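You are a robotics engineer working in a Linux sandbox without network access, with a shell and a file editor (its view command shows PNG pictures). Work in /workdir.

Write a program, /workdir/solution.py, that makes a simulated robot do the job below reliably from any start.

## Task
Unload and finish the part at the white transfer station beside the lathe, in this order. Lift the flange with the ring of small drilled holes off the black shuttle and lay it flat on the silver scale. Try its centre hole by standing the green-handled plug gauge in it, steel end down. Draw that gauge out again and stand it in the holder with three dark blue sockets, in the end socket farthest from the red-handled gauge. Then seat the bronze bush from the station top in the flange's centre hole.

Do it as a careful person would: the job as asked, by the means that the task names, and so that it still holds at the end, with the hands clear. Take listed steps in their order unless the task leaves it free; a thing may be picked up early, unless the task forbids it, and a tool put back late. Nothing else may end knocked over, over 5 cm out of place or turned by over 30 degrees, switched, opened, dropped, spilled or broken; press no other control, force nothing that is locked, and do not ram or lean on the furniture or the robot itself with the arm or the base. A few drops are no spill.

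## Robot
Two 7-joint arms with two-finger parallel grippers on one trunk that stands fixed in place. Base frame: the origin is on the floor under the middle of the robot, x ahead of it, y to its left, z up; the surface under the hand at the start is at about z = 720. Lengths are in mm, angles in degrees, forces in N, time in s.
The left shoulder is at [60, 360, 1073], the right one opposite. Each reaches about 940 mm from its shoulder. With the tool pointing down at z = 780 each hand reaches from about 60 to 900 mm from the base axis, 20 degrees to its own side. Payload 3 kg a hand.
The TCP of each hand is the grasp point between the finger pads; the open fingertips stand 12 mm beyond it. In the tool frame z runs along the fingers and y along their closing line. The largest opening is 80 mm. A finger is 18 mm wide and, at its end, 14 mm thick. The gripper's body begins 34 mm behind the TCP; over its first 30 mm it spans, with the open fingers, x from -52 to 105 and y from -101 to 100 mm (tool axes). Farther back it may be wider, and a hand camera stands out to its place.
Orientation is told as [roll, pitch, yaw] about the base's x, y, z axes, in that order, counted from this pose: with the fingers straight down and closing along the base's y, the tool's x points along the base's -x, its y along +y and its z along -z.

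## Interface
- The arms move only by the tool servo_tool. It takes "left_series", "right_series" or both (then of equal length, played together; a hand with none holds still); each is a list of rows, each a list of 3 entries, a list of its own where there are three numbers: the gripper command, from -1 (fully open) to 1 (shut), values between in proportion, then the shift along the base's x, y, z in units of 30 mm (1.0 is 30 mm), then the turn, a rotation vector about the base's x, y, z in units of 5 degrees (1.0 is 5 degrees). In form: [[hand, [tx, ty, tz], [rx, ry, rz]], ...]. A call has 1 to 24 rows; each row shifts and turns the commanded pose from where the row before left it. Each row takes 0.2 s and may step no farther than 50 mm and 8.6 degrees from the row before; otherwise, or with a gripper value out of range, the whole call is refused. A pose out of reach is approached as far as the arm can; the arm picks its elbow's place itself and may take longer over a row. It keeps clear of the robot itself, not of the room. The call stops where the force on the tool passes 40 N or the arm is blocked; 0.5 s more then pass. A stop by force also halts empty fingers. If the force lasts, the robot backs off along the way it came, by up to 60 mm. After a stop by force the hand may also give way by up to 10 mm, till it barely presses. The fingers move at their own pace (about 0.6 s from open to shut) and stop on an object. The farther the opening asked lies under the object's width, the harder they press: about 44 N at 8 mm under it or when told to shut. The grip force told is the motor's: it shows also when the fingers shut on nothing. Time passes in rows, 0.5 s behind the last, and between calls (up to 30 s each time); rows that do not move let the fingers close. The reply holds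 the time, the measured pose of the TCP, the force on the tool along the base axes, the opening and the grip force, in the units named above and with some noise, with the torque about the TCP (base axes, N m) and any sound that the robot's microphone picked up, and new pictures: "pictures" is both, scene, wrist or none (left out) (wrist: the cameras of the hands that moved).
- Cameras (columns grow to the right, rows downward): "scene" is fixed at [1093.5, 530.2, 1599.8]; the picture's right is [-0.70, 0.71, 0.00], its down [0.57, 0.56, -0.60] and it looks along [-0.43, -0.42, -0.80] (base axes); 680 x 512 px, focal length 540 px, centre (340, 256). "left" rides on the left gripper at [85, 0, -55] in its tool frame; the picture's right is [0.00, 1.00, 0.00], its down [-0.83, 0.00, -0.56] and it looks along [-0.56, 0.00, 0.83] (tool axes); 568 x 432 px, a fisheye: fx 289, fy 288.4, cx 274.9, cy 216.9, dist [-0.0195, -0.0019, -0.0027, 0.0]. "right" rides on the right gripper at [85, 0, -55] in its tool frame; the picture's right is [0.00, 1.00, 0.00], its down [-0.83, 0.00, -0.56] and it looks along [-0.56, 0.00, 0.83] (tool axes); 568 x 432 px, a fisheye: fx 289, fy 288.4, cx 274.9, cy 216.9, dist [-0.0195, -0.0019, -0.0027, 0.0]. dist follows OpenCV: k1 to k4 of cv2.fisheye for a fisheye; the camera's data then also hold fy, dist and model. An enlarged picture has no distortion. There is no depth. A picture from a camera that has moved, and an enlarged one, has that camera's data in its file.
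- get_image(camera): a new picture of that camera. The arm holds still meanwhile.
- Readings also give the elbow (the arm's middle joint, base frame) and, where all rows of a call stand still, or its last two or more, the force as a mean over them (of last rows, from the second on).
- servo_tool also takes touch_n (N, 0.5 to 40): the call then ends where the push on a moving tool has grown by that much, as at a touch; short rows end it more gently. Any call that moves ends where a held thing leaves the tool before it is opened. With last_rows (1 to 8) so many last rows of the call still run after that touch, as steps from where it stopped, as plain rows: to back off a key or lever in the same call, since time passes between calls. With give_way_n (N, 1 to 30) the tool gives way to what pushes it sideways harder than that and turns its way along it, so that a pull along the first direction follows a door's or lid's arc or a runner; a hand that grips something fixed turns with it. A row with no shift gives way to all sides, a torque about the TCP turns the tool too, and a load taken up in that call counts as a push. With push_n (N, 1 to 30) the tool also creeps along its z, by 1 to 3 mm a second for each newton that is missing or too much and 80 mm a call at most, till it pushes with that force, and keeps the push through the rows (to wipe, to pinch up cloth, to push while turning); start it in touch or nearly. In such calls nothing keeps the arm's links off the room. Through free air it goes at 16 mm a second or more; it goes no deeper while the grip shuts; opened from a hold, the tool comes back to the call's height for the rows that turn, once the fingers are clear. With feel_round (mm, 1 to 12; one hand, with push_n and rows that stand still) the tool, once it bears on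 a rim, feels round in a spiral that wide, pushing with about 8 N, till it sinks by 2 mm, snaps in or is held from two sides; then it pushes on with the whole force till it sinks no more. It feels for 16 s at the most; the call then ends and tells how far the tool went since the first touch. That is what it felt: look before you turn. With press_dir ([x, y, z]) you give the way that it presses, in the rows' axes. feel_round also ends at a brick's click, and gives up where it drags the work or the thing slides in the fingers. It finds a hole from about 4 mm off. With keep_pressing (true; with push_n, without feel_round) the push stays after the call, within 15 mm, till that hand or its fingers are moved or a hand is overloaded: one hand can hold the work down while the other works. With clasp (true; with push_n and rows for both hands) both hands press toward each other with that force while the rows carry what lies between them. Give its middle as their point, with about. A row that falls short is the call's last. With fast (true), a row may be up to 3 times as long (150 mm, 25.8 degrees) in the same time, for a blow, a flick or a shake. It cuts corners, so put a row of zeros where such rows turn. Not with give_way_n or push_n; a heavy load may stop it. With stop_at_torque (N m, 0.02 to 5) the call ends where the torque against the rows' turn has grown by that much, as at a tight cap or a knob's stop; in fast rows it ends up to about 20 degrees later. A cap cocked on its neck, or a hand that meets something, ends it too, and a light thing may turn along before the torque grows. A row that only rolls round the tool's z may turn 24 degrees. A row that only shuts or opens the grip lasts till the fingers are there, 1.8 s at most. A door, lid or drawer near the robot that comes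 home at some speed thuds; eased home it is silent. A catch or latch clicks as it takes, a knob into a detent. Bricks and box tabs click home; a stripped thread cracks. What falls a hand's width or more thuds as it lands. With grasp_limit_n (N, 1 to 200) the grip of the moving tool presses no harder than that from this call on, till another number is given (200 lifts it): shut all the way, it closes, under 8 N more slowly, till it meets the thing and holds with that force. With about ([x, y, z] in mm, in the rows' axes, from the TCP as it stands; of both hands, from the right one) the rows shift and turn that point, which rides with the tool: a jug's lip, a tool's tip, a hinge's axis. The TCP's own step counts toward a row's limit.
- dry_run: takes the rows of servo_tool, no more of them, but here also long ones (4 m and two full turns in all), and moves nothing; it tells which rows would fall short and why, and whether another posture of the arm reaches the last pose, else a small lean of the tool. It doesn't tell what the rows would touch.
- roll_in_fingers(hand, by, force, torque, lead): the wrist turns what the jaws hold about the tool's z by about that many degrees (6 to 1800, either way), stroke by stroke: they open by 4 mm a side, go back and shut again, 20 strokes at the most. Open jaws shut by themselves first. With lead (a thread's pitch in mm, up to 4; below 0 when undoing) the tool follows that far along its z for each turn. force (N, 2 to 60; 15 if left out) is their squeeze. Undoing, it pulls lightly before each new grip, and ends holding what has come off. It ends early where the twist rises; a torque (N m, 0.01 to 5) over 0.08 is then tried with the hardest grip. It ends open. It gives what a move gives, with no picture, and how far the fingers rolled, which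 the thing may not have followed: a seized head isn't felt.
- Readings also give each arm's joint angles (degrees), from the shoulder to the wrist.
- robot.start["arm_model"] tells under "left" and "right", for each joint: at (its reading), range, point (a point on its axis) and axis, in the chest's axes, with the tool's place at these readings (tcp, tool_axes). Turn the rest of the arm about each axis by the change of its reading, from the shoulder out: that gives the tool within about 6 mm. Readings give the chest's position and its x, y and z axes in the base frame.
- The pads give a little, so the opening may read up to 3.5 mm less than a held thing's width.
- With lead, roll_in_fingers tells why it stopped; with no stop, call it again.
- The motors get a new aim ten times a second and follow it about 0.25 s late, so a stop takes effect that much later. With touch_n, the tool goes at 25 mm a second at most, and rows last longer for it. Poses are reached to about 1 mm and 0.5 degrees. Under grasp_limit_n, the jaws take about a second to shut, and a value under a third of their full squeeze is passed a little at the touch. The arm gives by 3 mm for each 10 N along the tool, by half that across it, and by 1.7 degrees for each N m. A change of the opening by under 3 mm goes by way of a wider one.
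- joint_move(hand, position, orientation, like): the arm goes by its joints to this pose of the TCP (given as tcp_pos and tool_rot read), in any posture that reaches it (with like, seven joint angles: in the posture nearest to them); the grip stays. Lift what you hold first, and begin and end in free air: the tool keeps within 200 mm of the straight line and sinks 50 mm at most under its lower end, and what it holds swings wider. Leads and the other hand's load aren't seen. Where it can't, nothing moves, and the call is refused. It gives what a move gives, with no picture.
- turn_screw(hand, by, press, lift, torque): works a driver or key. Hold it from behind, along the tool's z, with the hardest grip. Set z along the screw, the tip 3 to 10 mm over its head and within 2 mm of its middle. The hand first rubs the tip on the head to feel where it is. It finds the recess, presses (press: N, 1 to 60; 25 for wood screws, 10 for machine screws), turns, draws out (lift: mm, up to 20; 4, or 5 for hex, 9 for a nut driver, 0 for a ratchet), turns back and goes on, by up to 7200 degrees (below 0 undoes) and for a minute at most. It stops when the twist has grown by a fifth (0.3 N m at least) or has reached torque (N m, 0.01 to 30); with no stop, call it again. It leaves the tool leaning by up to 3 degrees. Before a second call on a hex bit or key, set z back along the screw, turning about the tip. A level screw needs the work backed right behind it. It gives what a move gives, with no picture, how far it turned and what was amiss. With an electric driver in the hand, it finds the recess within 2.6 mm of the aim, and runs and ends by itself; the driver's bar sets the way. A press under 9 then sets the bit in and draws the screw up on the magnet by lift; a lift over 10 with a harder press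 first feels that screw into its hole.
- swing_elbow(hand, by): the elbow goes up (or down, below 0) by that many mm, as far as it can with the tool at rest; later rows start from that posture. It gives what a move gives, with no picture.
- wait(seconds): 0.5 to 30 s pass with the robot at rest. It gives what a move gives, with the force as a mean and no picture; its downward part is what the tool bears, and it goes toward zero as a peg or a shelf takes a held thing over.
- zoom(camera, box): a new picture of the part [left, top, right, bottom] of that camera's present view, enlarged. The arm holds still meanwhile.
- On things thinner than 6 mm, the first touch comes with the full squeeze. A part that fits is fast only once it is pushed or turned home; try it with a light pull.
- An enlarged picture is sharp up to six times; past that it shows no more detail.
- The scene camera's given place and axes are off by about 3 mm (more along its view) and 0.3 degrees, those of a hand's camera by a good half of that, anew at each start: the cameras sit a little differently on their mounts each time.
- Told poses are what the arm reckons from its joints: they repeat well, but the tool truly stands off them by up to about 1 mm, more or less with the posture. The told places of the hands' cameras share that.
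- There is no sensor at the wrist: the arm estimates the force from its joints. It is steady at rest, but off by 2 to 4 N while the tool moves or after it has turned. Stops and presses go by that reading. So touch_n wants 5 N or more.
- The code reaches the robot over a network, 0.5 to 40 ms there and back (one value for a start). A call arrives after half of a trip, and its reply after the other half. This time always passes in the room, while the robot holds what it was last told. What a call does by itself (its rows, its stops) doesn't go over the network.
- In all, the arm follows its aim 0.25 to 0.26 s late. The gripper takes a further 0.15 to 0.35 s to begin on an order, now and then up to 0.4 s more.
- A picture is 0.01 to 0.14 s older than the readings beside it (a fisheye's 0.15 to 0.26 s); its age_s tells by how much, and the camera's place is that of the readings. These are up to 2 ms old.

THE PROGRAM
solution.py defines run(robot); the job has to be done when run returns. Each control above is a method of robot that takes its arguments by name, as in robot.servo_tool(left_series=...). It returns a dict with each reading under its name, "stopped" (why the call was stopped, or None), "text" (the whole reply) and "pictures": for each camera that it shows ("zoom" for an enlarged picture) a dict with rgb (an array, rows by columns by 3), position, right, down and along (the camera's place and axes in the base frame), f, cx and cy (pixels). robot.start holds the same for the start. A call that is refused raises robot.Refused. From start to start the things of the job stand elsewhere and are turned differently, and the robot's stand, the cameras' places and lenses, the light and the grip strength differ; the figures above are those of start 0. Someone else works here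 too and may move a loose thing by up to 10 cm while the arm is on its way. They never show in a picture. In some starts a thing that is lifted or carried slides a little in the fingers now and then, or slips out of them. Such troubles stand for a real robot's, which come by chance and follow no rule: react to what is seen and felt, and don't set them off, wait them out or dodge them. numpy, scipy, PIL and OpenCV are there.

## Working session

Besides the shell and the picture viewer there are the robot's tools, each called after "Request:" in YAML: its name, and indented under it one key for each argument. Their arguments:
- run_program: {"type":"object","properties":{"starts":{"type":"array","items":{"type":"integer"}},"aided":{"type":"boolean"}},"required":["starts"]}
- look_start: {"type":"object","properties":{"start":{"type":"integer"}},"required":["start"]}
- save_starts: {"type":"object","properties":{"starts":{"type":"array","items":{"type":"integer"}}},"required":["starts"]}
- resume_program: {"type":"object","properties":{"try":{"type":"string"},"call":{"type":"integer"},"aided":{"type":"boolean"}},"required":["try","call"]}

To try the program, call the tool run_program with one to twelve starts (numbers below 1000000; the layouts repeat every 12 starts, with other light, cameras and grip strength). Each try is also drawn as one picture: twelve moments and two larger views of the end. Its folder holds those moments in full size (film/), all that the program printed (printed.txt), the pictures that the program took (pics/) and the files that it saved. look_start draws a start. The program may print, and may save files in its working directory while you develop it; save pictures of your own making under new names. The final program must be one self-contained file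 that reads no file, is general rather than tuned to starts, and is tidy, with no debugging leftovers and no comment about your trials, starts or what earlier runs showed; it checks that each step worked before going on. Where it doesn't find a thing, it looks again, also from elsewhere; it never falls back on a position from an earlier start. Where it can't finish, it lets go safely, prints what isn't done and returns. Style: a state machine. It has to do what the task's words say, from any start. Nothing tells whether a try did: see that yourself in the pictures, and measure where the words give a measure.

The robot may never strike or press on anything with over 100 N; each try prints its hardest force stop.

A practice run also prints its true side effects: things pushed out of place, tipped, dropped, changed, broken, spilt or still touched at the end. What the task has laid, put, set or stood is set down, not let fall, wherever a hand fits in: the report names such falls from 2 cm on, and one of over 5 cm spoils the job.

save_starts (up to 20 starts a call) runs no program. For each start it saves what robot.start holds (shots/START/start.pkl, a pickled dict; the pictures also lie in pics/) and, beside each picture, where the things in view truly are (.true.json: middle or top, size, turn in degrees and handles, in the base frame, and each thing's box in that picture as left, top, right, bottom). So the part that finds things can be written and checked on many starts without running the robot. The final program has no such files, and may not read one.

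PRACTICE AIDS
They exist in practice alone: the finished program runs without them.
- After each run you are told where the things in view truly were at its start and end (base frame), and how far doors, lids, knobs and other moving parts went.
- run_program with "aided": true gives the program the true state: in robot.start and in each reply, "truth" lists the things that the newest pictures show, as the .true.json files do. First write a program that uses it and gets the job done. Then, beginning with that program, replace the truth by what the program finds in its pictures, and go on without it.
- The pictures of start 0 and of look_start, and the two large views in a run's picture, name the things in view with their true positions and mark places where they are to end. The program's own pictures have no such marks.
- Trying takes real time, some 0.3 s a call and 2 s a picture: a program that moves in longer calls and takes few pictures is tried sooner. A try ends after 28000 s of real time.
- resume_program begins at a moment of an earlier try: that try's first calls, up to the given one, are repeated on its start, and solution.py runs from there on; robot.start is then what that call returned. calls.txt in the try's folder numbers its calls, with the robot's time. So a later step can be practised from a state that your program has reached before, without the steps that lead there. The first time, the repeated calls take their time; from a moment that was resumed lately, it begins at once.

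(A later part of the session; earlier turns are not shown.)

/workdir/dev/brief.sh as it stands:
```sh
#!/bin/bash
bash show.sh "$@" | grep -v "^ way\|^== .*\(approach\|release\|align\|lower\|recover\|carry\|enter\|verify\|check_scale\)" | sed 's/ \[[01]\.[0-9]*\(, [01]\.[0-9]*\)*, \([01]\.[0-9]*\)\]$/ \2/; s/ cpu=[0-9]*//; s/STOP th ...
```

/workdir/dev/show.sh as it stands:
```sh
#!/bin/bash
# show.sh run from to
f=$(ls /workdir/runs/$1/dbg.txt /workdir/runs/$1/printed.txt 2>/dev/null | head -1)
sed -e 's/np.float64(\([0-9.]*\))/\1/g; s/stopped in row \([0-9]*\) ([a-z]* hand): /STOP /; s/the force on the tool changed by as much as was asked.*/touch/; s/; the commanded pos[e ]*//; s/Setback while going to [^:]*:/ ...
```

```bash
cd /workdir/dev; W=200 bash brief.sh 061_start159 | awk '/SETBACK/{f=1} f' | head -150
```

```text
SETBACK the G is not in the fingers.
== #62 t=97 locate [G -> flange] left at [552.5 51.6 880.6 0. 20.3 -80.9] w 44.3
 review #63: G [508.4 15.2 751.1] tilt 99.3 g2.1
 review #65: G [508.9 13.9 751.9] tilt 102.5 g0.9
 inspect #68 G [510.4 6.6 744.3] tilt 83.6 0.61
SETBACK the G or something near it is not where it was seen.
== #69 t=110 locate [G -> flange] left at [527.4 -24. 792. -0.2 14.9 -64.4] w 44.3
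 inspect #74 G [511.7 6.9 751.1] tilt 79.0 0.85
== #74 t=118 grip [G -> flange] left at [533.3 -30.9 798.6 -0.1 15.1 -59.1] w 44.3
 #77 left 10.0 [534.3 -29.1 764.4 -0.1 15.1 -59.1] F [-0.6 -0.9 -0.4] w 44.3 
== #78 t=126 swing_up [G -> flange] left at [534.2 -29.1 764.4 -0.1 15.1 -59. ] w 17.4
 #79 left grasp_limit_n=6.0 [534.1 -29.1 764.4 -0.1 15.1 -59. ] F [-0.4 -0.8 -0.5] w 17.7 
== #82 t=137 lift [G -> flange] left at [482.2 57.3 833.4 0.1 14.9 -59.1] w 15.5
 hold #86 [-4. 0.9 107.9 -0.6 11.5 -0.1] G [482.1 56.1 836.5] tilt 3.4 0.75
 hold #92 [-3.9 1.1 107.9 -0.6 11.5 -0.1] G [535.7 48.2 834.6] tilt 2.8 0.71
 hold #97 [-7.8 0.6 109. -0.3 8.1 -0.1] G [678.7 27.5 830.7] tilt 3.4 0.7
 #99 left 10 [674.8 34.7 824.3 -0.5 8. -60.3] F [-1.2 0.7 3. ] w 15.5 
== #103 t=167 locate [G -> flange] left at [674.8 34.8 869.4 -0.4 8.1 -60.2] w 44.3
 inspect #109 G [675.7 31.8 777.5] tilt 0.0 [0.94]
== #109 t=180 grip [G -> flange] left at [677. 30.2 857. 0. 20.2 66.3] w 44.3
 #112 left 10.0 [676.2 32.1 812.1 0. 20.3 66.3] F [-0.8 -1.8 1.2] w 44.3 
== #113 t=187 lift [G -> flange] left at [676.3 32.1 812.2 -0.1 20.2 66.3] w 15.5
 hold #117 [0.7 -1. 92. -0. 20. 0. ] G [674.8 31.7 831.6] tilt 0.2 0.87
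 hold #125 [-0.7 -0.9 92. -0. 20. 0. ] G [719.4 47.2 910.8] tilt 0.2 0.91
 hold #129 [-0.8 -0.6 92. 0. 20. 0. ] G [862. 96.7 850.1] tilt 0.2 0.92
 inspect #129 flange [861.1 97.5 754. ] tilt 0.0 [0.89]
 hold #134 [-0.2 -0.5 92. 0. 20. -0. ] G [861.5 97.7 826.9] tilt 0.2 0.92
 inspect #134 flange [861.1 97.6 754. ] tilt 0.0 [0.9]
 #141 left 10 [862.4 102.2 830.4 0.2 20.1 170. ] F [1.3 1. -2.1] w 15.5 STOP touch
 inspect #147 G [862. 101.7 795.5] tilt 0.0 [0.91]
 inspect #147 flange [862.1 101.8 754. ] tilt 0.0 [0.89]
Done: stand the G in the flange's centre hole.
== #147 t=243 locate [G -> holder] left at [862.2 102.6 877.4 0.2 20. -190. ] w 44.3
 inspect #150 G [861.9 101.7 795.5] tilt 0.0 [0.9]
== #150 t=246 grip [G -> holder] left at [861.8 101.9 875. 0.1 20. -196.8] w 44.3
 #153 left 10.0 [861.6 101.9 829.8 0.1 20. 163.2] F [-1.4 0.8 1. ] w 44.3 
== #154 t=253 lift [G -> holder] left at [861.7 102. 829.8 0.1 20. -196.8] w 15.5
 hold #158 [-0.1 -0.8 91.1 0.3 20.2 0.1] G [861.6 101.7 850.5] tilt 0.3 0.88
 hold #164 [0.3 0.1 91.1 0.3 20.2 0.1] G [608.8 -21. 890.4] tilt 0.3 0.91
 hold #168 [1.3 0.5 91.1 0.3 20.2 0.1] G [479.8 -83.7 840.2] tilt 0.1 0.92
 inspect #169 holder [520.2 -127.7 736.5] tilt 0.0 [0.86]
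 hold #174 [1.2 0.6 91.1 0.3 20.2 0.1] G [479.6 -86.2 816.7] tilt 0.1 0.84
 inspect #175 holder [519.9 -128. 736.5] tilt 0.0 [0.86]
 #177 left 10 [479.7 -87.6 819.7 0.2 20.3 -95.4] F [-0.2 0.9 -0.9] w 15.5 STOP touch
 inspect #183 G [479.3 -86.2 785.5] tilt 0.0 [0.91]
 inspect #184 holder [520.3 -128.4 736.5] tilt 0.0 [0.84]
Done: stand the G in the holder.
== #184 t=290 locate [bush -> flange] left at [479.3 -87.2 866.3 0.2 20.3 -95.4] w 44.3
 inspect #198 bush [733.9 -175.5 734. ] tilt 0.0 [0.98]
== #198 t=315 grip [bush -> flange] right at [730.8 -174.7 782.3 0.2 27.8 -24.9] w 52.1
 #202 right 10.0 [733.5 -175.1 737.2 -0.3 28.2 -25.1] F [1.4 -0.5 1.3] w 52.1 
 #203 right grasp_limit_n=8.0 [733.4 -175.1 736.8 -0.3 28.2 -25.1] F [0.9 -1.3 1. ] w 29.8 
== #203 t=325 lift [bush -> flange] right at [733.4 -175.1 736.8 -0.3 28.2 -25.1] w 29.8
 hold #207 [-1.3 0.1 17. 0. 28. 0. ] bush [734.8 -175.7 750. ] tilt 0.4 1.0
 hold #213 [-1.7 -0.1 17. -0. 28. -0. ] bush [704.6 -131.3 990.5] tilt 27.7 1.0
 #214 right [603. 23.4 846.4 -0.3 0.5 67.2] F [-3.3 -6.3 -4.5] w 22.6 OUT ['heard: thud']
SETBACK the arm did not get through (OUT).
SETBACK the bush is not in the fingers.
== #216 t=351 locate [bush -> flange] right at [603.5 24.3 847.4 0. 0.1 67.3] w 52.1
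 review #217: bush [755.2 175.6 736.2] tilt 83.0 g2.0
 review #233: bush [756.2 176.3 743.4] tilt 84.4 g1.0
 review #237: bush [755.2 175.4 736.3] tilt 83.0 g0.5
 inspect #238 bush [755. 175.6 736.3] tilt 83.0 [0.9]
SETBACK the bush or something near it is not where it was seen.
== #239 t=392 locate [bush -> flange] left at [766.6 172.4 795.5 -0.1 0. -202.5] w 52.4
 inspect #244 bush [754.8 176. 736.3] tilt 83.0 [0.95]
== #244 t=406 grip [bush -> flange] left at [754.8 177.3 786.6 -0.1 0. -203.4] w 52.4
 #248 left 10.0 [754.7 176. 743.5 -0.1 0. 156.1] F [0.9 -1.5 -0.4] w 52.4 
 #249 left grasp_limit_n=8.0 [754.9 176.1 744. -0.2 0. 156.1] F [1. -1.3 2.7] w 28.5 
== #249 t=415 lift [bush -> flange] left at [754.9 176.1 744. -0.2 0. -203.9] w 28.5
 hold #254 [5.7 0.5 15.2 -87.8 1.9 -90. ] bush [754. 175.7 752.9] tilt 87.7 0.85
 hold #259 [9.2 3.7 15.5 -88.9 0.9 -90. ] bush [720.4 126.1 749.8] tilt 88.1 0.77
 hold #268 [8. 3.3 14.5 -89.2 1.5 -90. ] bush [642.8 1.5 754. ] tilt 85.4 0.84
 #271 left 10 [644.3 4.4 742.4 -4.2 -0.3 -68.4] F [1.2 -0.4 1.1] w 28.5 STOP touch
 review #274: bush [639.3 12.5 736.4] tilt 83.3 g0.4
== #274 t=448 locate [bush -> flange] left at [643.6 3.7 787.6 -4.2 -0.3 -68.5] w 52.4
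 inspect #285 bush [640.4 14.8 736.3] tilt 83.3 [0.98]
== #285 t=469 grip [bush -> flange] left at [627.9 8.7 786.8 -0.2 -15.1 16.7] w 52.4
 #290 left 10.0 [628.5 11.4 741.7 -0.2 -15.1 17.2] F [-0.2 -0.7 -0.3] w 52.4 
 #291 left grasp_limit_n=8.0 [628.6 11.4 741.3 0.1 -15.4 17.1] F [0. 0.1 0.8] w 35.6 
== #291 t=480 lift [bush -> flange] left at [628.6 11.4 741.3 0.1 -15.4 17.1] w 35.6
 hold #295 [3.1 -0.3 25.9 -7.7 69.6 -7.2] bush [640. 15.6 752.9] tilt 85.2 0.89
 hold #303 [3.2 -0.2 25.9 -7.7 69.6 -7.2] bush [640. 15.7 761.3] tilt 85.2 0.89
 #304 left [628.5 10.7 837. 0. -15.5 17.5] F [-0.3 1.4 0.2] w 27.6 OUT 
SETBACK the arm did not get through (OUT).
SETBACK the bush is not in the fingers.
== #306 t=494 locate [bush -> flange] left at [628.1 11.2 844.6 0.1 -15.4 17.5] w 52.1
 review #309: bush [562.9 -29.4 734.7] tilt 180.0 g1.0
 inspect #317 bush [561.1 -30.7 734.7] tilt 180.0 [0.98]
== #317 t=518 grip [bush -> flange] left at [562. -28.7 790.7 0.2 -15. -134.9] w 52.1
 #322 left 10.0 [560.4 -31.3 746.1 -0.3 -15.2 -135.3] F [0.2 0.1 0.5] w 52.1 
 #323 left grasp_limit_n=8.0 [560.7 -31.2 746.1 -0.3 -15.2 -135.3] F [1.8 0.4 0.1] w 29.4 
== #323 t=529 lift [bush -> flange] left at [560.7 -31.2 746.1 -0.3 -15.2 -135.3] w 29.4
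 hold #327 [1.2 0.3 2.1 179.7 13.4 179.9] bush [560.1 -32.2 749.9] tilt 178.2 0.8
 hold #335 [1.4 -0.1 2.1 179.7 13.4 179.9] bush [559.5 -32.2 761.8] tilt 178.2 0.87
 hold #342 [-0.3 -0.8 2.1 179.7 13.4 179.9] bush [649.3 36.5 759.9] tilt 113.1 0.83
 #346 left 10 [659.8 43.7 740.4 0. 53.8 40.1] F [2.1 0.5 4. ] w 29.8 
 review #350: bush [650.1 37.2 736.3] tilt 83.4 g0.5
== #350 t=567 locate [bush -> flange] left at [659.2 43.2 785.6 0.2 53.6 40.2] w 51.5
 inspect #360 bush [649.1 35.3 736.1] tilt 83.4 0.85
== #360 t=590 grip [bush -> flange] left at [640. 29.8 790.5 0. 43.2 -139.7] w 51.5
 #365 left 10.0 [639.5 27.3 744.5 0. 43.1 -140.5] F [2.4 0.8 0.6] w 51.5 
 #366 left grasp_limit_n=8.0 [639.5 27.3 744.5 0. 43.1 -140.5] F [2.4 1.2 0.2] w 35.6 
== #366 t=602 lift [bush -> flange] left at [639.5 27.3 744.5 0. 43.1 -140.5] w 35.6
 #367 left [640.5 27.2 761.8 0. 43.2 -140.2] F [0.3 1. 4.7] w 22.6 OUT 
SETBACK the arm did not get through (OUT).
SETBACK the bush is not in the fingers.
== #369 t=609 locate [bush -> flange] left at [639.4 27. 767.2 0.4 40.4 -139.8] w 52.1
 review #377: bush [643.2 29.8 736.5] tilt 84.9 g2.0
 inspect #387 bush [643.5 28.2 736.6] tilt 84.7 0.83
== #387 t=644 grip [bush -> flange] left at [635.2 21.4 789.2 0. 42.9 -140. ] w 52.1
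 #391 left 10.0 [634.1 20.5 744.7 -0.1 42.8 -139.1] F [-2.3 -0.1 -1.2] w 52.1 
 #392 left grasp_limit_n=8.0 [634.1 20.5 744.8 -0.1 42.8 -139.1] F [-2.3 0.1 -1.4] w 35.6 
== #392 t=654 lift [bush -> flange] left at [634.1 20.5 744.8 -0.1 42.8 -139.1] w 35.6
 hold #396 [-8. 0.1 27.3 -0.6 -40.6 0.4] bush [643.5 28.7 751.4] tilt 83.4 0.89
 hold #404 [-8.1 0.1 27. -0.5 -40.5 0.3] bush [641.6 28.6 752.7] tilt 80.7 0.88
 hold #413 [-7.7 0.3 28.2 -0.5 -40.2 0.3] bush [676.4 25.5 750.9] tilt 10.8 0.84
 #415 left 10 [680.4 28.9 746.8 0. -29.1 -119.9] F [2.6 -0.4 5. ] w 35.6 
 review #419: bush [674.1 20.9 734. ] tilt 0.0 g0.5
== #419 t=684 locate [bush -> flange] left at [679.3 29.1 791.7 -0.2 -29. -119.9] w 51.5
 inspect #429 bush [675.5 24.7 734. ] tilt 0.0 [0.99]
== #429 t=704 grip [bush -> flange] left at [673.6 20.9 781.8 0. 20.1 65.1] w 51.5
 #432 left 10.0 [675.2 24.3 736.5 0. 20.1 65.2] F [-0.2 -0.1 -0.2] w 51.5 
 #433 left grasp_limit_n=8.0 [675.2 24.3 736.6 0. 20.1 65.2] F [0. 0.3 -0.6] w 29.8 
== #433 t=713 lift [bush -> flange] left at [675.2 24.3 736.6 0. 20.1 65.2] w 29.8
 hold #437 [-0.1 -1.3 16.2 0.1 20. 0. ] bush [674. 24.8 749.7] tilt 0.1 1.0
 #438 left [701.4 50.3 779. -0.1 -0.2 50.1] F [1.1 1.2 -0.9] w 14.3 OUT 
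SETBACK the bush is not in the fingers.
== #439 t=721 locate [bush -> flange] left at [701.1 49.2 778.2 -0.1 -0.1 50.2] w 52.1
 review #442: bush [662.6 2.6 736.4] tilt 84.3 g1.0
 review #447: bush [661.2 0.6 736.2] tilt 83.5 g1.1
 inspect #450 bush [660.4 0.6 736.3] tilt 83.6 [0.99]
== #450 t=741 grip [bush -> flange] left at [653.4 -10. 782. -0.1 42.8 67.2] w 52.1
 #455 left 10.0 [653.5 -8.7 738. 0.3 42.8 69.4] F [-1.2 -0.3 0.8] w 52.1 
 #456 left grasp_limit_n=8.0 [653.5 -8.7 738. 0.3 42.8 69.4] F [-1.1 -0.1 0.4] w 35.3 
== #456 t=751 lift [bush -> flange] left at [653.5 -8.7 738. 0.3 42.8 69.4] w 35.3
 hold #460 [0.6 -1.3 26.4 158.4 52.2 162.7] bush [658.8 1.8 751.5] tilt 83.2 0.96
 hold #465 [1. -1.4 26.4 158.4 52.2 162.7] bush [662.7 7.1 751.2] tilt 84.4 0.94
 hold #469 [0.5 -0.7 26.4 158.4 52.2 162.7] bush [628.8 14.3 753.3] tilt 85.0 0.95
 #471 left 10 [620. 6.2 736. 1.7 40.6 54.5] F [-1.3 0.1 1.4] w 35.3 STOP touch
== #474 t=769 locate [bush -> flange] left at [619.7 6.1 781.3 1.7 40.6 54.5] w 52.4
SETBACK the right arm finds no free way.
== #486 t=807 locate [bush -> flange] right at [628.1 14.3 975.7 0.2 0.1 -59.5] w 52.1
SETBACK the right arm finds no free way.
== #489 t=824 locate [bush -> flange] right at [628.1 14.3 975.7 0.2 0.1 -59.5] w 52.1
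SETBACK the right arm finds no free way.
== #494 t=830 give_up [bush -> flange] right at [627.9 14.7 975.9 0.3 -0.1 0.2] w 52.1
Not done: seat the bush in the flange.
```

```bash
cd /workdir/dev; W=200 bash show.sh 061_start159 439 500 | grep -v "^ hold\|^ #"; echo; W=220 bash show.sh 061_start159 184 216 | grep "way\|=="; grep -n "route" ../runs/061_start159/dbg.txt | sed -n 18,30p | cut -c1-330
```

```text
== #439 t=721 cpu=135 locate [bush -> flange] left at [701.1 49.2 778.2 -0.1 -0.1 50.2] w 52.1
 review #442: bush [662.6 2.6 736.4] tilt 84.3 g1.0
 way left hold [-0. 26.3 -41.3] pick [670, 12, 741, 0, 43, 54] put [677, 26, 749, 0, -30, -120] None 0 cost 114 of 6 (1.1s)
 review #447: bush [661.2 0.6 736.2] tilt 83.5 g1.1
 way left hold [0. 26. 53.7] pick [654, -9, 738, 0, 43, 67] put [680, 62, 738, 0, 41, -140] None 0 cost 342 of 1 (0.7s)
== #447 t=733 cpu=141 approach [bush -> flange] left at [664. 2.3 974.4 -0.2 -0.1 65.2] w 52.1
 inspect #450 bush [660.4 0.6 736.3] tilt 83.6 [0.99]
== #450 t=741 cpu=142 grip [bush -> flange] left at [653.4 -10. 782. -0.1 42.8 67.2] w 52.1
== #456 t=751 cpu=142 lift [bush -> flange] left at [653.5 -8.7 738. 0.3 42.8 69.4] w 35.3
== #460 t=753 cpu=142 carry [bush -> flange] left at [653. -9.1 753.6 0.3 42.8 69.4] w 35.3
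 way left hold [-1.3 26.4 52.2] pick [653, -9, 754, 0, 43, 69] put [696, 60, 738, -3, 26, 32] None 0 cost 351 of 1 (0.7s)
 way left hold [-1.4 26.4 52.2] pick [657, -4, 754, 0, 42, 66] put [620, 6, 739, 1, 41, 54] None 0 cost 309 of 1 (0.7s)
== #466 t=760 cpu=144 align [bush -> flange] left at [619.8 5.7 754.8 1.8 40.6 54.5] w 35.3
== #470 t=762 cpu=145 lower [bush -> flange] left at [619.3 6. 744.9 1.8 40.6 54.5] w 35.3
== #471 t=764 cpu=145 release [bush -> flange] left at [620. 6.2 736. 1.7 40.6 54.5] w 35.3
== #474 t=769 cpu=145 locate [bush -> flange] left at [619.7 6.1 781.3 1.7 40.6 54.5] w 52.4
 way right hold [0. 26.3 58. ] pick [620, 7, 741, 0, -27, 40] put [636, -17, 749, 0, 47, 90] None 0 cost 123 of 11 (1.6s)
 way right hold [0. 26.3 58. ] pick [620, 7, 741, 0, -27, 40] put [636, -17, 749, 0, 47, 90] None 0 cost 119 of 11 (1.1s)
== #485 t=788 cpu=152 approach [bush -> flange] right at [628.2 14.3 975.7 0.2 0.1 -59.5] w 52.1
SETBACK the right arm finds no free way.
== #485 t=788 cpu=165 recover [bush -> flange] right at [628.2 14.3 975.7 0.2 0.1 -59.5] w 52.1
== #486 t=807 cpu=165 locate [bush -> flange] right at [628.1 14.3 975.7 0.2 0.1 -59.5] w 52.1
 way right hold [0. 26.3 58. ] pick [620, 7, 741, 0, -27, 40] put [636, -17, 749, 0, 47, 90] None 0 cost 119 of 11 (1.3s)
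 way right hold [0. 26.3 58. ] pick [620, 7, 741, 0, -27, 40] put [636, -17, 749, 0, 47, 90] None 0 cost 119 of 11 (0.9s)
== #488 t=810 cpu=169 approach [bush -> flange] right at [628.1 14.3 975.7 0.2 0.1 -59.5] w 52.1
SETBACK the right arm finds no free way.
== #488 t=810 cpu=179 recover [bush -> flange] right at [628.1 14.3 975.7 0.2 0.1 -59.5] w 52.1
== #489 t=824 cpu=179 locate [bush -> flange] right at [628.1 14.3 975.7 0.2 0.1 -59.5] w 52.1
 way right hold [0. 26.3 58. ] pick [620, 7, 741, 0, -27, 40] put [636, -17, 749, 0, 47, 90] None 0 cost 119 of 11 (1.0s)
 way right hold [0. 26.3 58. ] pick [620, 7, 741, 0, -27, 40] put [636, -17, 749, 0, 47, 90] None 0 cost 118 of 11 (1.4s)
== #494 t=830 cpu=185 approach [bush -> flange] right at [627.9 14.7 975.9 0.3 -0.1 0.2] w 52.1
SETBACK the right arm finds no free way.
== #494 t=830 cpu=197 give_up [bush -> flange] right at [627.9 14.7 975.9 0.3 -0.1 0.2] w 52.1
Not done: seat the bush in the flange.

== #184 t=290 cpu=50 locate [bush -> flange] left at [479.3 -87.2 866.3 0.2 20.3 -95.4] w 44.3
 way right hold [0. 17. 28.] pick [732, -175, 737, 0, 28, -25] put [657, 6, 737, 0, 28, 80] None 0 cost 81 of 2 (0.6s)
 way right hold [0. 17. 28.] pick [732, -175, 737, 0, 28, -25] put [657, 6, 737, 0, 28, 80] None 0 cost 78 of 2 (0.5s)
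== #195 t=308 cpu=52 approach [bush -> flange] right at [731.4 -174.8 974.4 0.1 0.1 -25.1] w 80.0
== #198 t=315 cpu=53 grip [bush -> flange] right at [730.8 -174.7 782.3 0.2 27.8 -24.9] w 52.1
== #203 t=325 cpu=53 lift [bush -> flange] right at [733.4 -175.1 736.8 -0.3 28.2 -25.1] w 29.8
== #207 t=327 cpu=53 carry [bush -> flange] right at [733.7 -175.1 753. -0.4 28.2 -25.1] w 29.8
 way right hold [0.1 17. 28. ] pick [734, -176, 753, 0, 28, -25] put [657, 5, 737, 0, 28, 80] None 0 cost 40 of 1 (0.5s)
 way right hold [-0.1 17. 28. ] pick [705, -135, 992, 0, 0, 81] put [657, 5, 737, 0, 28, 80] None 0 cost 37 of 1 (0.4s)
== #214 t=348 cpu=58 recover [bush -> flange] right at [603. 23.4 846.4 -0.3 0.5 67.2] w 22.6
== #214 t=348 cpu=58 carry [bush -> flange] right at [603. 23.4 846.4 -0.3 0.5 67.2] w 22.6
 way right hold [-0.1 17. 28. ] pick [603, 23, 846, 0, 0, 67] put [657, 5, 737, 0, 28, 80] None 0 cost 36 of 1 (0.3s)
== #215 t=349 cpu=58 recover [bush -> flange] right at [603.5 24.3 847.6 0. 0.1 67.3] w 0.0
== #216 t=351 cpu=58 locate [bush -> flange] right at [603.5 24.3 847.4 0. 0.1 67.3] w 52.1
96:    route left [676, 30, 975, 0, 20, 66] [676, 30, 857, 0, 20, 66] room 17 (0.0s)
104:    route left [676, 32, 965, 0, 20, 66] [676, 32, 965, 0, 20, -190] [861, 97, 885, 0, 20, -190] room 10 (0.1s)
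107:    route left [862, 97, 885, 0, 20, -190] room 10 (0.0s)
125:    route left [862, 102, 875, 0, 20, -197] room 17 (0.0s)
133:    route left [862, 102, 925, 0, 20, -197] [480, -84, 925, 0, 20, -95] [480, -84, 874, 0, 20, -95] room 11 (0.1s)
136:    route left [480, -85, 874, 0, 20, -95] room 17 (0.0s)
151:    route left [549, 538, 1083, 0, 0, 0] room 17 (0.0s)
152:    route right [732, -175, 975, 0, 0, -25] room 47 (0.0s)
155:    route right [734, -183, 814, 0, 27, -20] [732, -175, 782, 0, 28, -25] room 13 (0.3s)
164:    route right [789, -258, 787, 0, 0, -33] [719, -156, 1006, 0, 0, 90] [587, 39, 877, 0, 0, 5] [638, 42, 778, 0, 0, 73] [641, 17, 753, 0, 0, 80] room 12 (2.4s)
167:    route right [585, 27, 894, 0, 0, 61] [641, 16, 753, 0, 0, 80] room 15 (0.3s)
173:    route right [641, 16, 753, 0, 0, 80] room 15 (0.0s)
180:    route right [604, 23, 1083, 0, 0, 67] [549, -538, 1083, 0, 0, 0] room 33 (0.0s)
```

View /workdir/runs/061_start159/film.png

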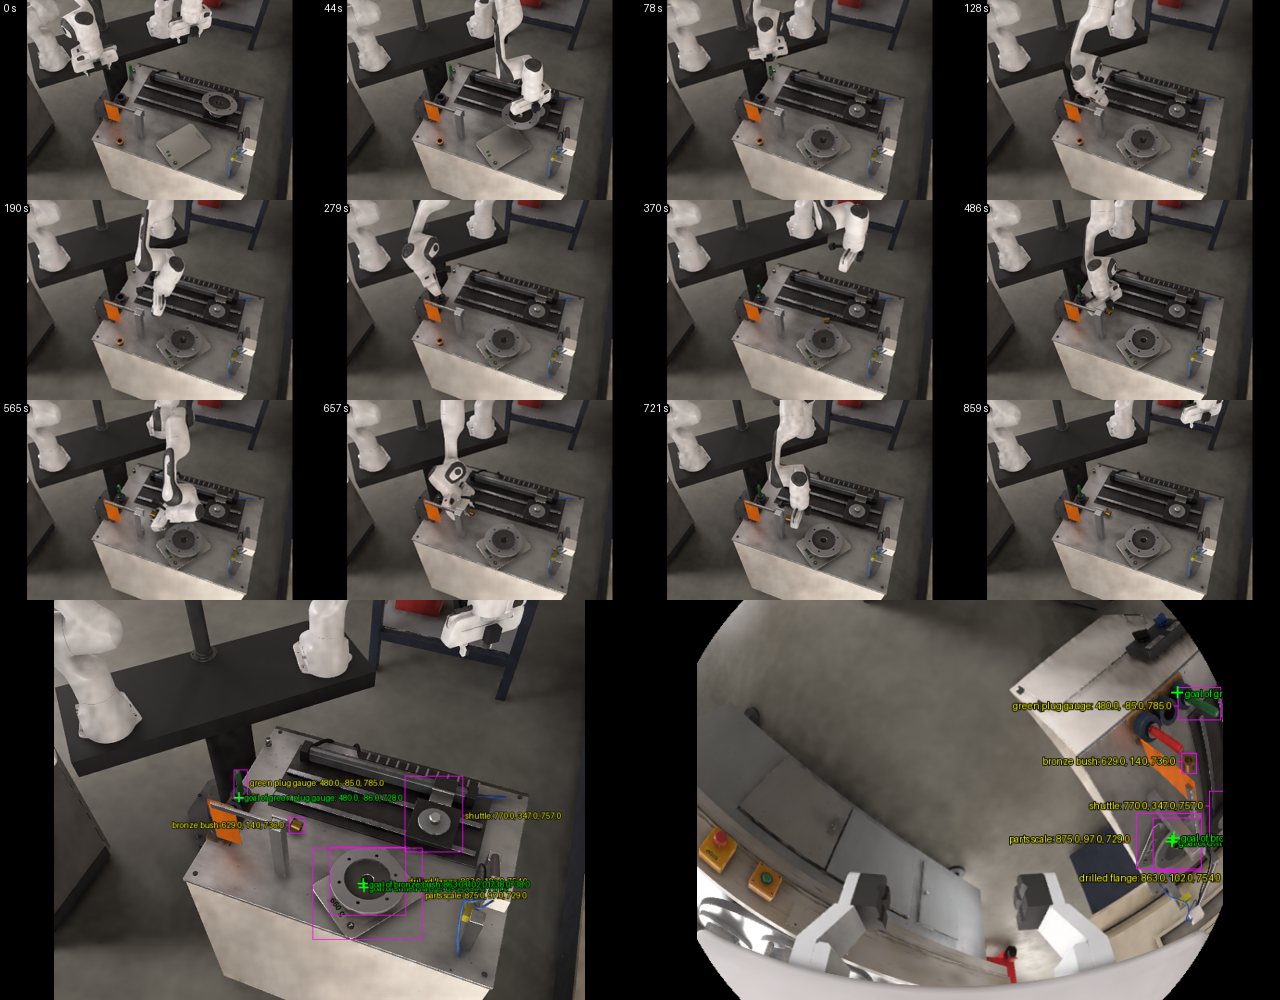

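```bash
cd /workdir/dev; cat mc7.py; echo ------; cat mc3.py; echo ------; cat rep.py; echo -----; cat mkres.py; ls
```

```text
from mc import *
D=pickle.load(open(sys.argv[2],'rb')); J={}; part=int(sys.argv[1]); ids=[int(a) for a in sys.argv[3:]] or [i for i,d in enumerate(D) if d[1]==3]
n0=Options.narrow_picks; used=[]
def np_(self,*a):
    r=list(n0(self,*a)); used.append(1); return r
Options.narrow_picks=np_
for i in ids[part::2]:
    s,k,P=D[i]; j=setup(s,STEPS[k]); th=j.step.thing; j.bench.note(th,P); chain=[]; t=time.time(); used.clear()
    w=j.options.way_from(P); S=np.linalg.inv(j.bench.station)
    if not used: continue
    msg='X'
    if w.cost<np.inf:
        arm=w.arm; msg='%s %s room %.0f'%(arm.name,I(pose_of(S@frame_of(w.pick))[2:]),j.options.planner(arm).room(w.pick[None])[0])
        try:
            j.engage(arm); j.look_over(origin_of(P),w.pick[5]); arm.opening=arm.width=52; j.travel(arm,raised(w.pick,HOVER)); msg+=' in'
            arm.play([w.pick]); j.held,j.hold=th,w.hold; arm.opening=0; arm.width=32; arm.play([raised(w.pick,LOW_LIFT if j.cradling else LIFT)]); j.bench.forget(th,w.pick[:3])
            j.choose_way(); j.withdraw(LEAST_ROOM); j.travel(arm,raised(j.way.put,LIFT)); msg+=' out %s'%j.way.support
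        except Setback as e: msg+=' FAIL %s'%e
    print(i,s,I(middle_of(th,S@P)),I(slant(axis_of(P))),msg,'%.0f'%(time.time()-t),flush=True)
------
from mc import *
D=pickle.load(open(sys.argv[2],'rb')); J={}; t=time.time(); part=int(sys.argv[1]); out=[]
for i,(s,k,P) in list(enumerate(D))[part::2]:
    if (s,k) not in J: J={(s,k):setup(s,STEPS[k])}
    j=J[s,k]; th=j.step.thing; j.bench.note(th,P); chain=[]; t=time.time()
    for n in range(6):
        w=j.options.way_from(j.bench.places[th])
        if w.cost==np.inf: chain.append('X'); break
        if w.support: chain.append('ok'); break
        rest=frame_of(w.put)@np.linalg.inv(w.hold); tilt=slant(axis_of(rest)); chain.append('%.0f'%tilt)
        if tilt<40: rest=frame(origin_of(rest))
        elif tilt<135: rest=frame([*origin_of(rest)[:2],720])@spin(bearing(axis_of(rest)))@leaned(th,94 if th==GAUGE else 83)
        j.bench.note(th,rest)
    print(i,s,th[:5],I(origin_of(np.linalg.inv(j.bench.station)@P))[:2],'>'.join(chain),'%.0f'%(time.time()-t),flush=True)
------
import glob,re
def rep(n,*pairs):
    p=glob.glob(f'/workdir/dev/src/{n}_*.py')[0]; s=open(p).read()
    for a,b in zip(pairs[::2],pairs[1::2]):
        if s.count(a)==1: s=s.replace(a,b); continue
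        m=list(re.finditer(' +'.join(map(re.escape,re.split(' +',a))),s))
        if len(m)==1: s=s[:m[0].start()]+b+s[m[0].end():]
        else: print('MISS',len(m),repr(a[:90]))
    open(p,'w').write(s)
def between(n,a,b,new):
    """replace from marker a up to (not including) marker b"""
    p=glob.glob(f'/workdir/dev/src/{n}_*.py')[0]; s=open(p).read(); i=s.index(a); k=s.index(b,i+1) if b else len(s)
    open(p,'w').write(s[:i]+new+s[k:])
-----
"""mkres.py run call [state] -> resume.py"""
import pickle,sys,zlib,base64
st,L=pickle.load(open(f'/workdir/runs/{sys.argv[1]}/log.pkl','rb'))
e=[e for e in L if e[0]=='state' and e[1]==int(sys.argv[2])][0]
open('/workdir/dev/resume.py','w').write('RESUME=%r\n'%base64.b64encode(zlib.compress(pickle.dumps((st,e[1],(sys.argv[3:] or [e[2]])[0],e[3],e[4])))))
print(e[1:3])
a.png
adopt.py
all.py
b.png
base.py
brief.sh
build.sh
bushviews.pkl
callof.py
calls.py
cmds.py
debug.py
drop.py
e1.py
falls.pkl
final_047.py
final_054.py
flviews.pkl
geo.py
heldbush.pkl
heldgauge.pkl
hist
lib.py
m0.png
m1.png
mc.py
mc2.py
mc3.py
mc4.py
mc5.py
mc6.py
mc7.py
mkres.py
mont.py
moves.pkl
o0.txt
o1.txt
o2.txt
off.py
p1.py
post.pkl
pv.py
relerr.py
rep.py
resume.py
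show.sh
sim.py
src
st.py
t1.py
t10.py
t11.py
t12.py
t13.py
t14.py
t15.py
t16.py
t17.py
t2.py
t20.py
t21.py
t3.py
t30.py
t31.py
t4.py
t40.py
t41.py
t42.py
t43.py
t44.py
t5.py
t50.py
t51.py
t52.py
t53.py
t54.py
t55.py
t56.py
t57.py
t58.py
t6.py
t60.py
t61.py
t62.py
t63.py
t64.py
t65.py
t66.py
t67.py
t68.py
t69.py
t7.py
t70.py
t71.py
t72.py
t73.py
t74.py
t75.py
t76.py
t77.py
t78.py
t79.py
t8.py
t80.py
t81.py
t82.py
t83.py
t84.py
t85.py
t86.py
t87.py
t9.py
tab.py
x1.py
x10.py
x11.py
x12.py
x13.py
x2.py
x3.py
x4.py
x5.py
x6.py
x6show.py
x6show.sh
x7.py
x8.py
x9.py
```

```bash
cd /workdir/dev; cat src/60_robot.py; grep -n "FIXTURES\|BASE_PLATE\|TABLE\|STATION_[XY]" src/30_models.py | head -20
```

```text
# ---------------------------------------------------------------- arms and cameras

FULL_GRIP, GENTLE_GRIP, LIGHT_GRIP = 200.0, 8.0, 6.0
MOST_ROWS = 24
EXTRA_BERTH = 10.0      # that the forearm gives to things after each time the arm was blocked


class Setback(Exception):
    """Something did not go as it should; the job may try again."""


class Arm(Build):
    """Moves one arm and keeps its latest readings."""

    def __init__(self, robot, name):
        start = robot.start
        shoulder = np.array(start["arm_model"][name]["point"][1]) @ np.array(start["chest axes"])
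        super().__init__(start["chest position"] + shoulder, 1 if name == "left" else -1)
        self.robot, self.name = robot, name
        self.opening = FULL_OPENING
        self.trim = 0.0     # how far along the closing line the fingers go beyond what the camera tells
        self.read(start)
        self.aim = self.pose

    def read(self, reply):
        self.tool = frame_of([*reply[f"{self.name}_tcp_pos"], *reply[f"{self.name}_tool_rot"]])
        self.pose = self.poses(self.tool)
        self.width = reply[f"{self.name}_width"]
        self.elbow = np.array(reply[f"{self.name}_elbow"])

    def play(self, poses, **options):
        """Pass through the poses, one in each row.  Tell why the arm stopped early, if it did."""
        for first in range(0, len(poses), MOST_ROWS):
            part = np.array([self.aim, *poses[first:first + MOST_ROWS]])
            axes = Rotation.from_euler("xyz", part[:, 3:], degrees=True)
            turns = (axes[1:] * axes[:-1].inv()).as_rotvec(degrees=True)
            rows = [[1 - 2 * self.opening / FULL_OPENING, (step / 30).tolist(), (twist / 5).tolist()]
                    for step, twist in zip(np.diff(part[:, :3], axis=0), turns)]
            reply = self.robot.servo_tool(**{f"{self.name}_series": rows}, **options)
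            self.read(reply)
            self.aim = part[-1]
            lag = np.abs(self.pose - self.aim)
            if reply["stopped"] or lag[:3].max() > 15 or lag[3:].max() > 6:
                self.aim = self.pose
                if "blocked" in (reply["stopped"] or ""):
                    self.forearm = self.forearm + [0, 0, EXTRA_BERTH]
                return reply["stopped"] or "it fell short"
        return None

    def raise_elbow(self):
        """Bring the elbow up to where the planner takes it to be."""
        for _ in range(3):
            if np.linalg.norm(self.elbow - self.posture(self.pose).elbow) > 35:
                with contextlib.suppress(self.robot.Refused):
                    self.read(self.robot.swing_elbow(hand=self.name, by=100))

    def slide(self, goal, pace=8.0, **options):
        """Go straight to a pose, by that many mm in each row, and come to rest."""
        change = np.abs(goal - self.aim)
        rows = int(max(np.linalg.norm(change[:3]) / pace, change[3:].sum() / 3)) + 1
        return self.play([*np.linspace(self.aim, goal, rows + 1)[1:], goal], **options)

    def settle(self, goal):
        """Go to a pose nearby, and take out what error the arm leaves."""
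        for _ in range(3):
            stop = self.slide(goal)
            error = np.abs(self.pose - goal)
            if stop or (error[:3].max() < 0.6 and error[3:5].max() < 0.4):
                return stop
            self.aim = goal + 0.8 * (self.pose - goal)
        self.aim = goal
        return None

    def feel(self, goal, within, forces=(10.0, 13.0)):
        """Creep down to a pose until something is touched; tell whether that is near enough to it.

        The force is only an estimate, so a touch that comes too early is tried again.
        """
        for force in forces:
            self.slide(goal, pace=2.5, touch_n=force)
            near = np.linalg.norm(self.pose[:3] - goal[:3]) < within
            if self.pose[2] > self.aim[2] + 1.5:
                self.slide(raised(self.aim, self.pose[2] - self.aim[2]))
            if near:
                return True
        return False

    def set_fingers(self, opening, force=FULL_GRIP):
        self.opening = opening
        self.play([self.aim] * 4, grasp_limit_n=force)


class Camera:
    """Takes views, corrected for the camera's tint and for how it sits on its mount."""

    def __init__(self, robot, name, arm=None):
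        self.robot, self.name, self.arm = robot, name, arm
        self.first = robot.start["pictures"][name]
        self.cast = colour_cast(self.first)
        self.offset = np.zeros(3)
        if arm:
            view = self.view(self.first)
            guesses = [arm.tool @ frame([0.83 * k, y, -0.56 * k]) for k in (-3, 0, 3) for y in (-1.5, 1.5)]
            self.correct(arm.tool, best_fit(fit_shape([view], OPEN_FINGERS, guess, (3, 3, 3, 0, 0, 0), 4)
                                            for guess in guesses))

    def mount_axes(self):
        return self.arm.tool[:3, :3] if self.arm else np.eye(3)

    def correct(self, known, fit):
        """Shift the camera so that a thing of known place is seen there."""
        if fit.score > FIND_SCORE:
            self.offset += (origin_of(known) - origin_of(fit.frame)) @ self.mount_axes()

    def view(self, picture, blockers=()):
        return View(picture, picture["position"] + self.mount_axes() @ self.offset, self.cast, blockers)

    def take(self, blockers):
        return self.view(self.robot.get_image(camera=self.name)["pictures"][self.name], blockers)

    def enlarge(self, view, points):
        """An enlarged view of those of the points that the view has in its frame."""
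        pixels = view.pixels(points[view.frames(points)])
        if not len(pixels):
            return view
        corners = np.clip([pixels.min(axis=0) - 20, pixels.max(axis=0) + 20], 0, view.size)
        reply = self.robot.zoom(camera=self.name, box=[int(k) for k in corners.ravel()])
        return self.view(reply["pictures"]["zoom"], view.blockers)


5:STATION_TOP, STATION_X, STATION_Y = 720.0, (-542.0, 223.0), (-372.0, 190.0)
17:TABLE, BASE_PLATE = STATION_FLOORS = [box(STATION_X, STATION_Y, (-700, 0)), box((-438, 138), (-90, 150), (0, 8.5))]
65:        rectangle(STATION_X, STATION_Y, 0),
```

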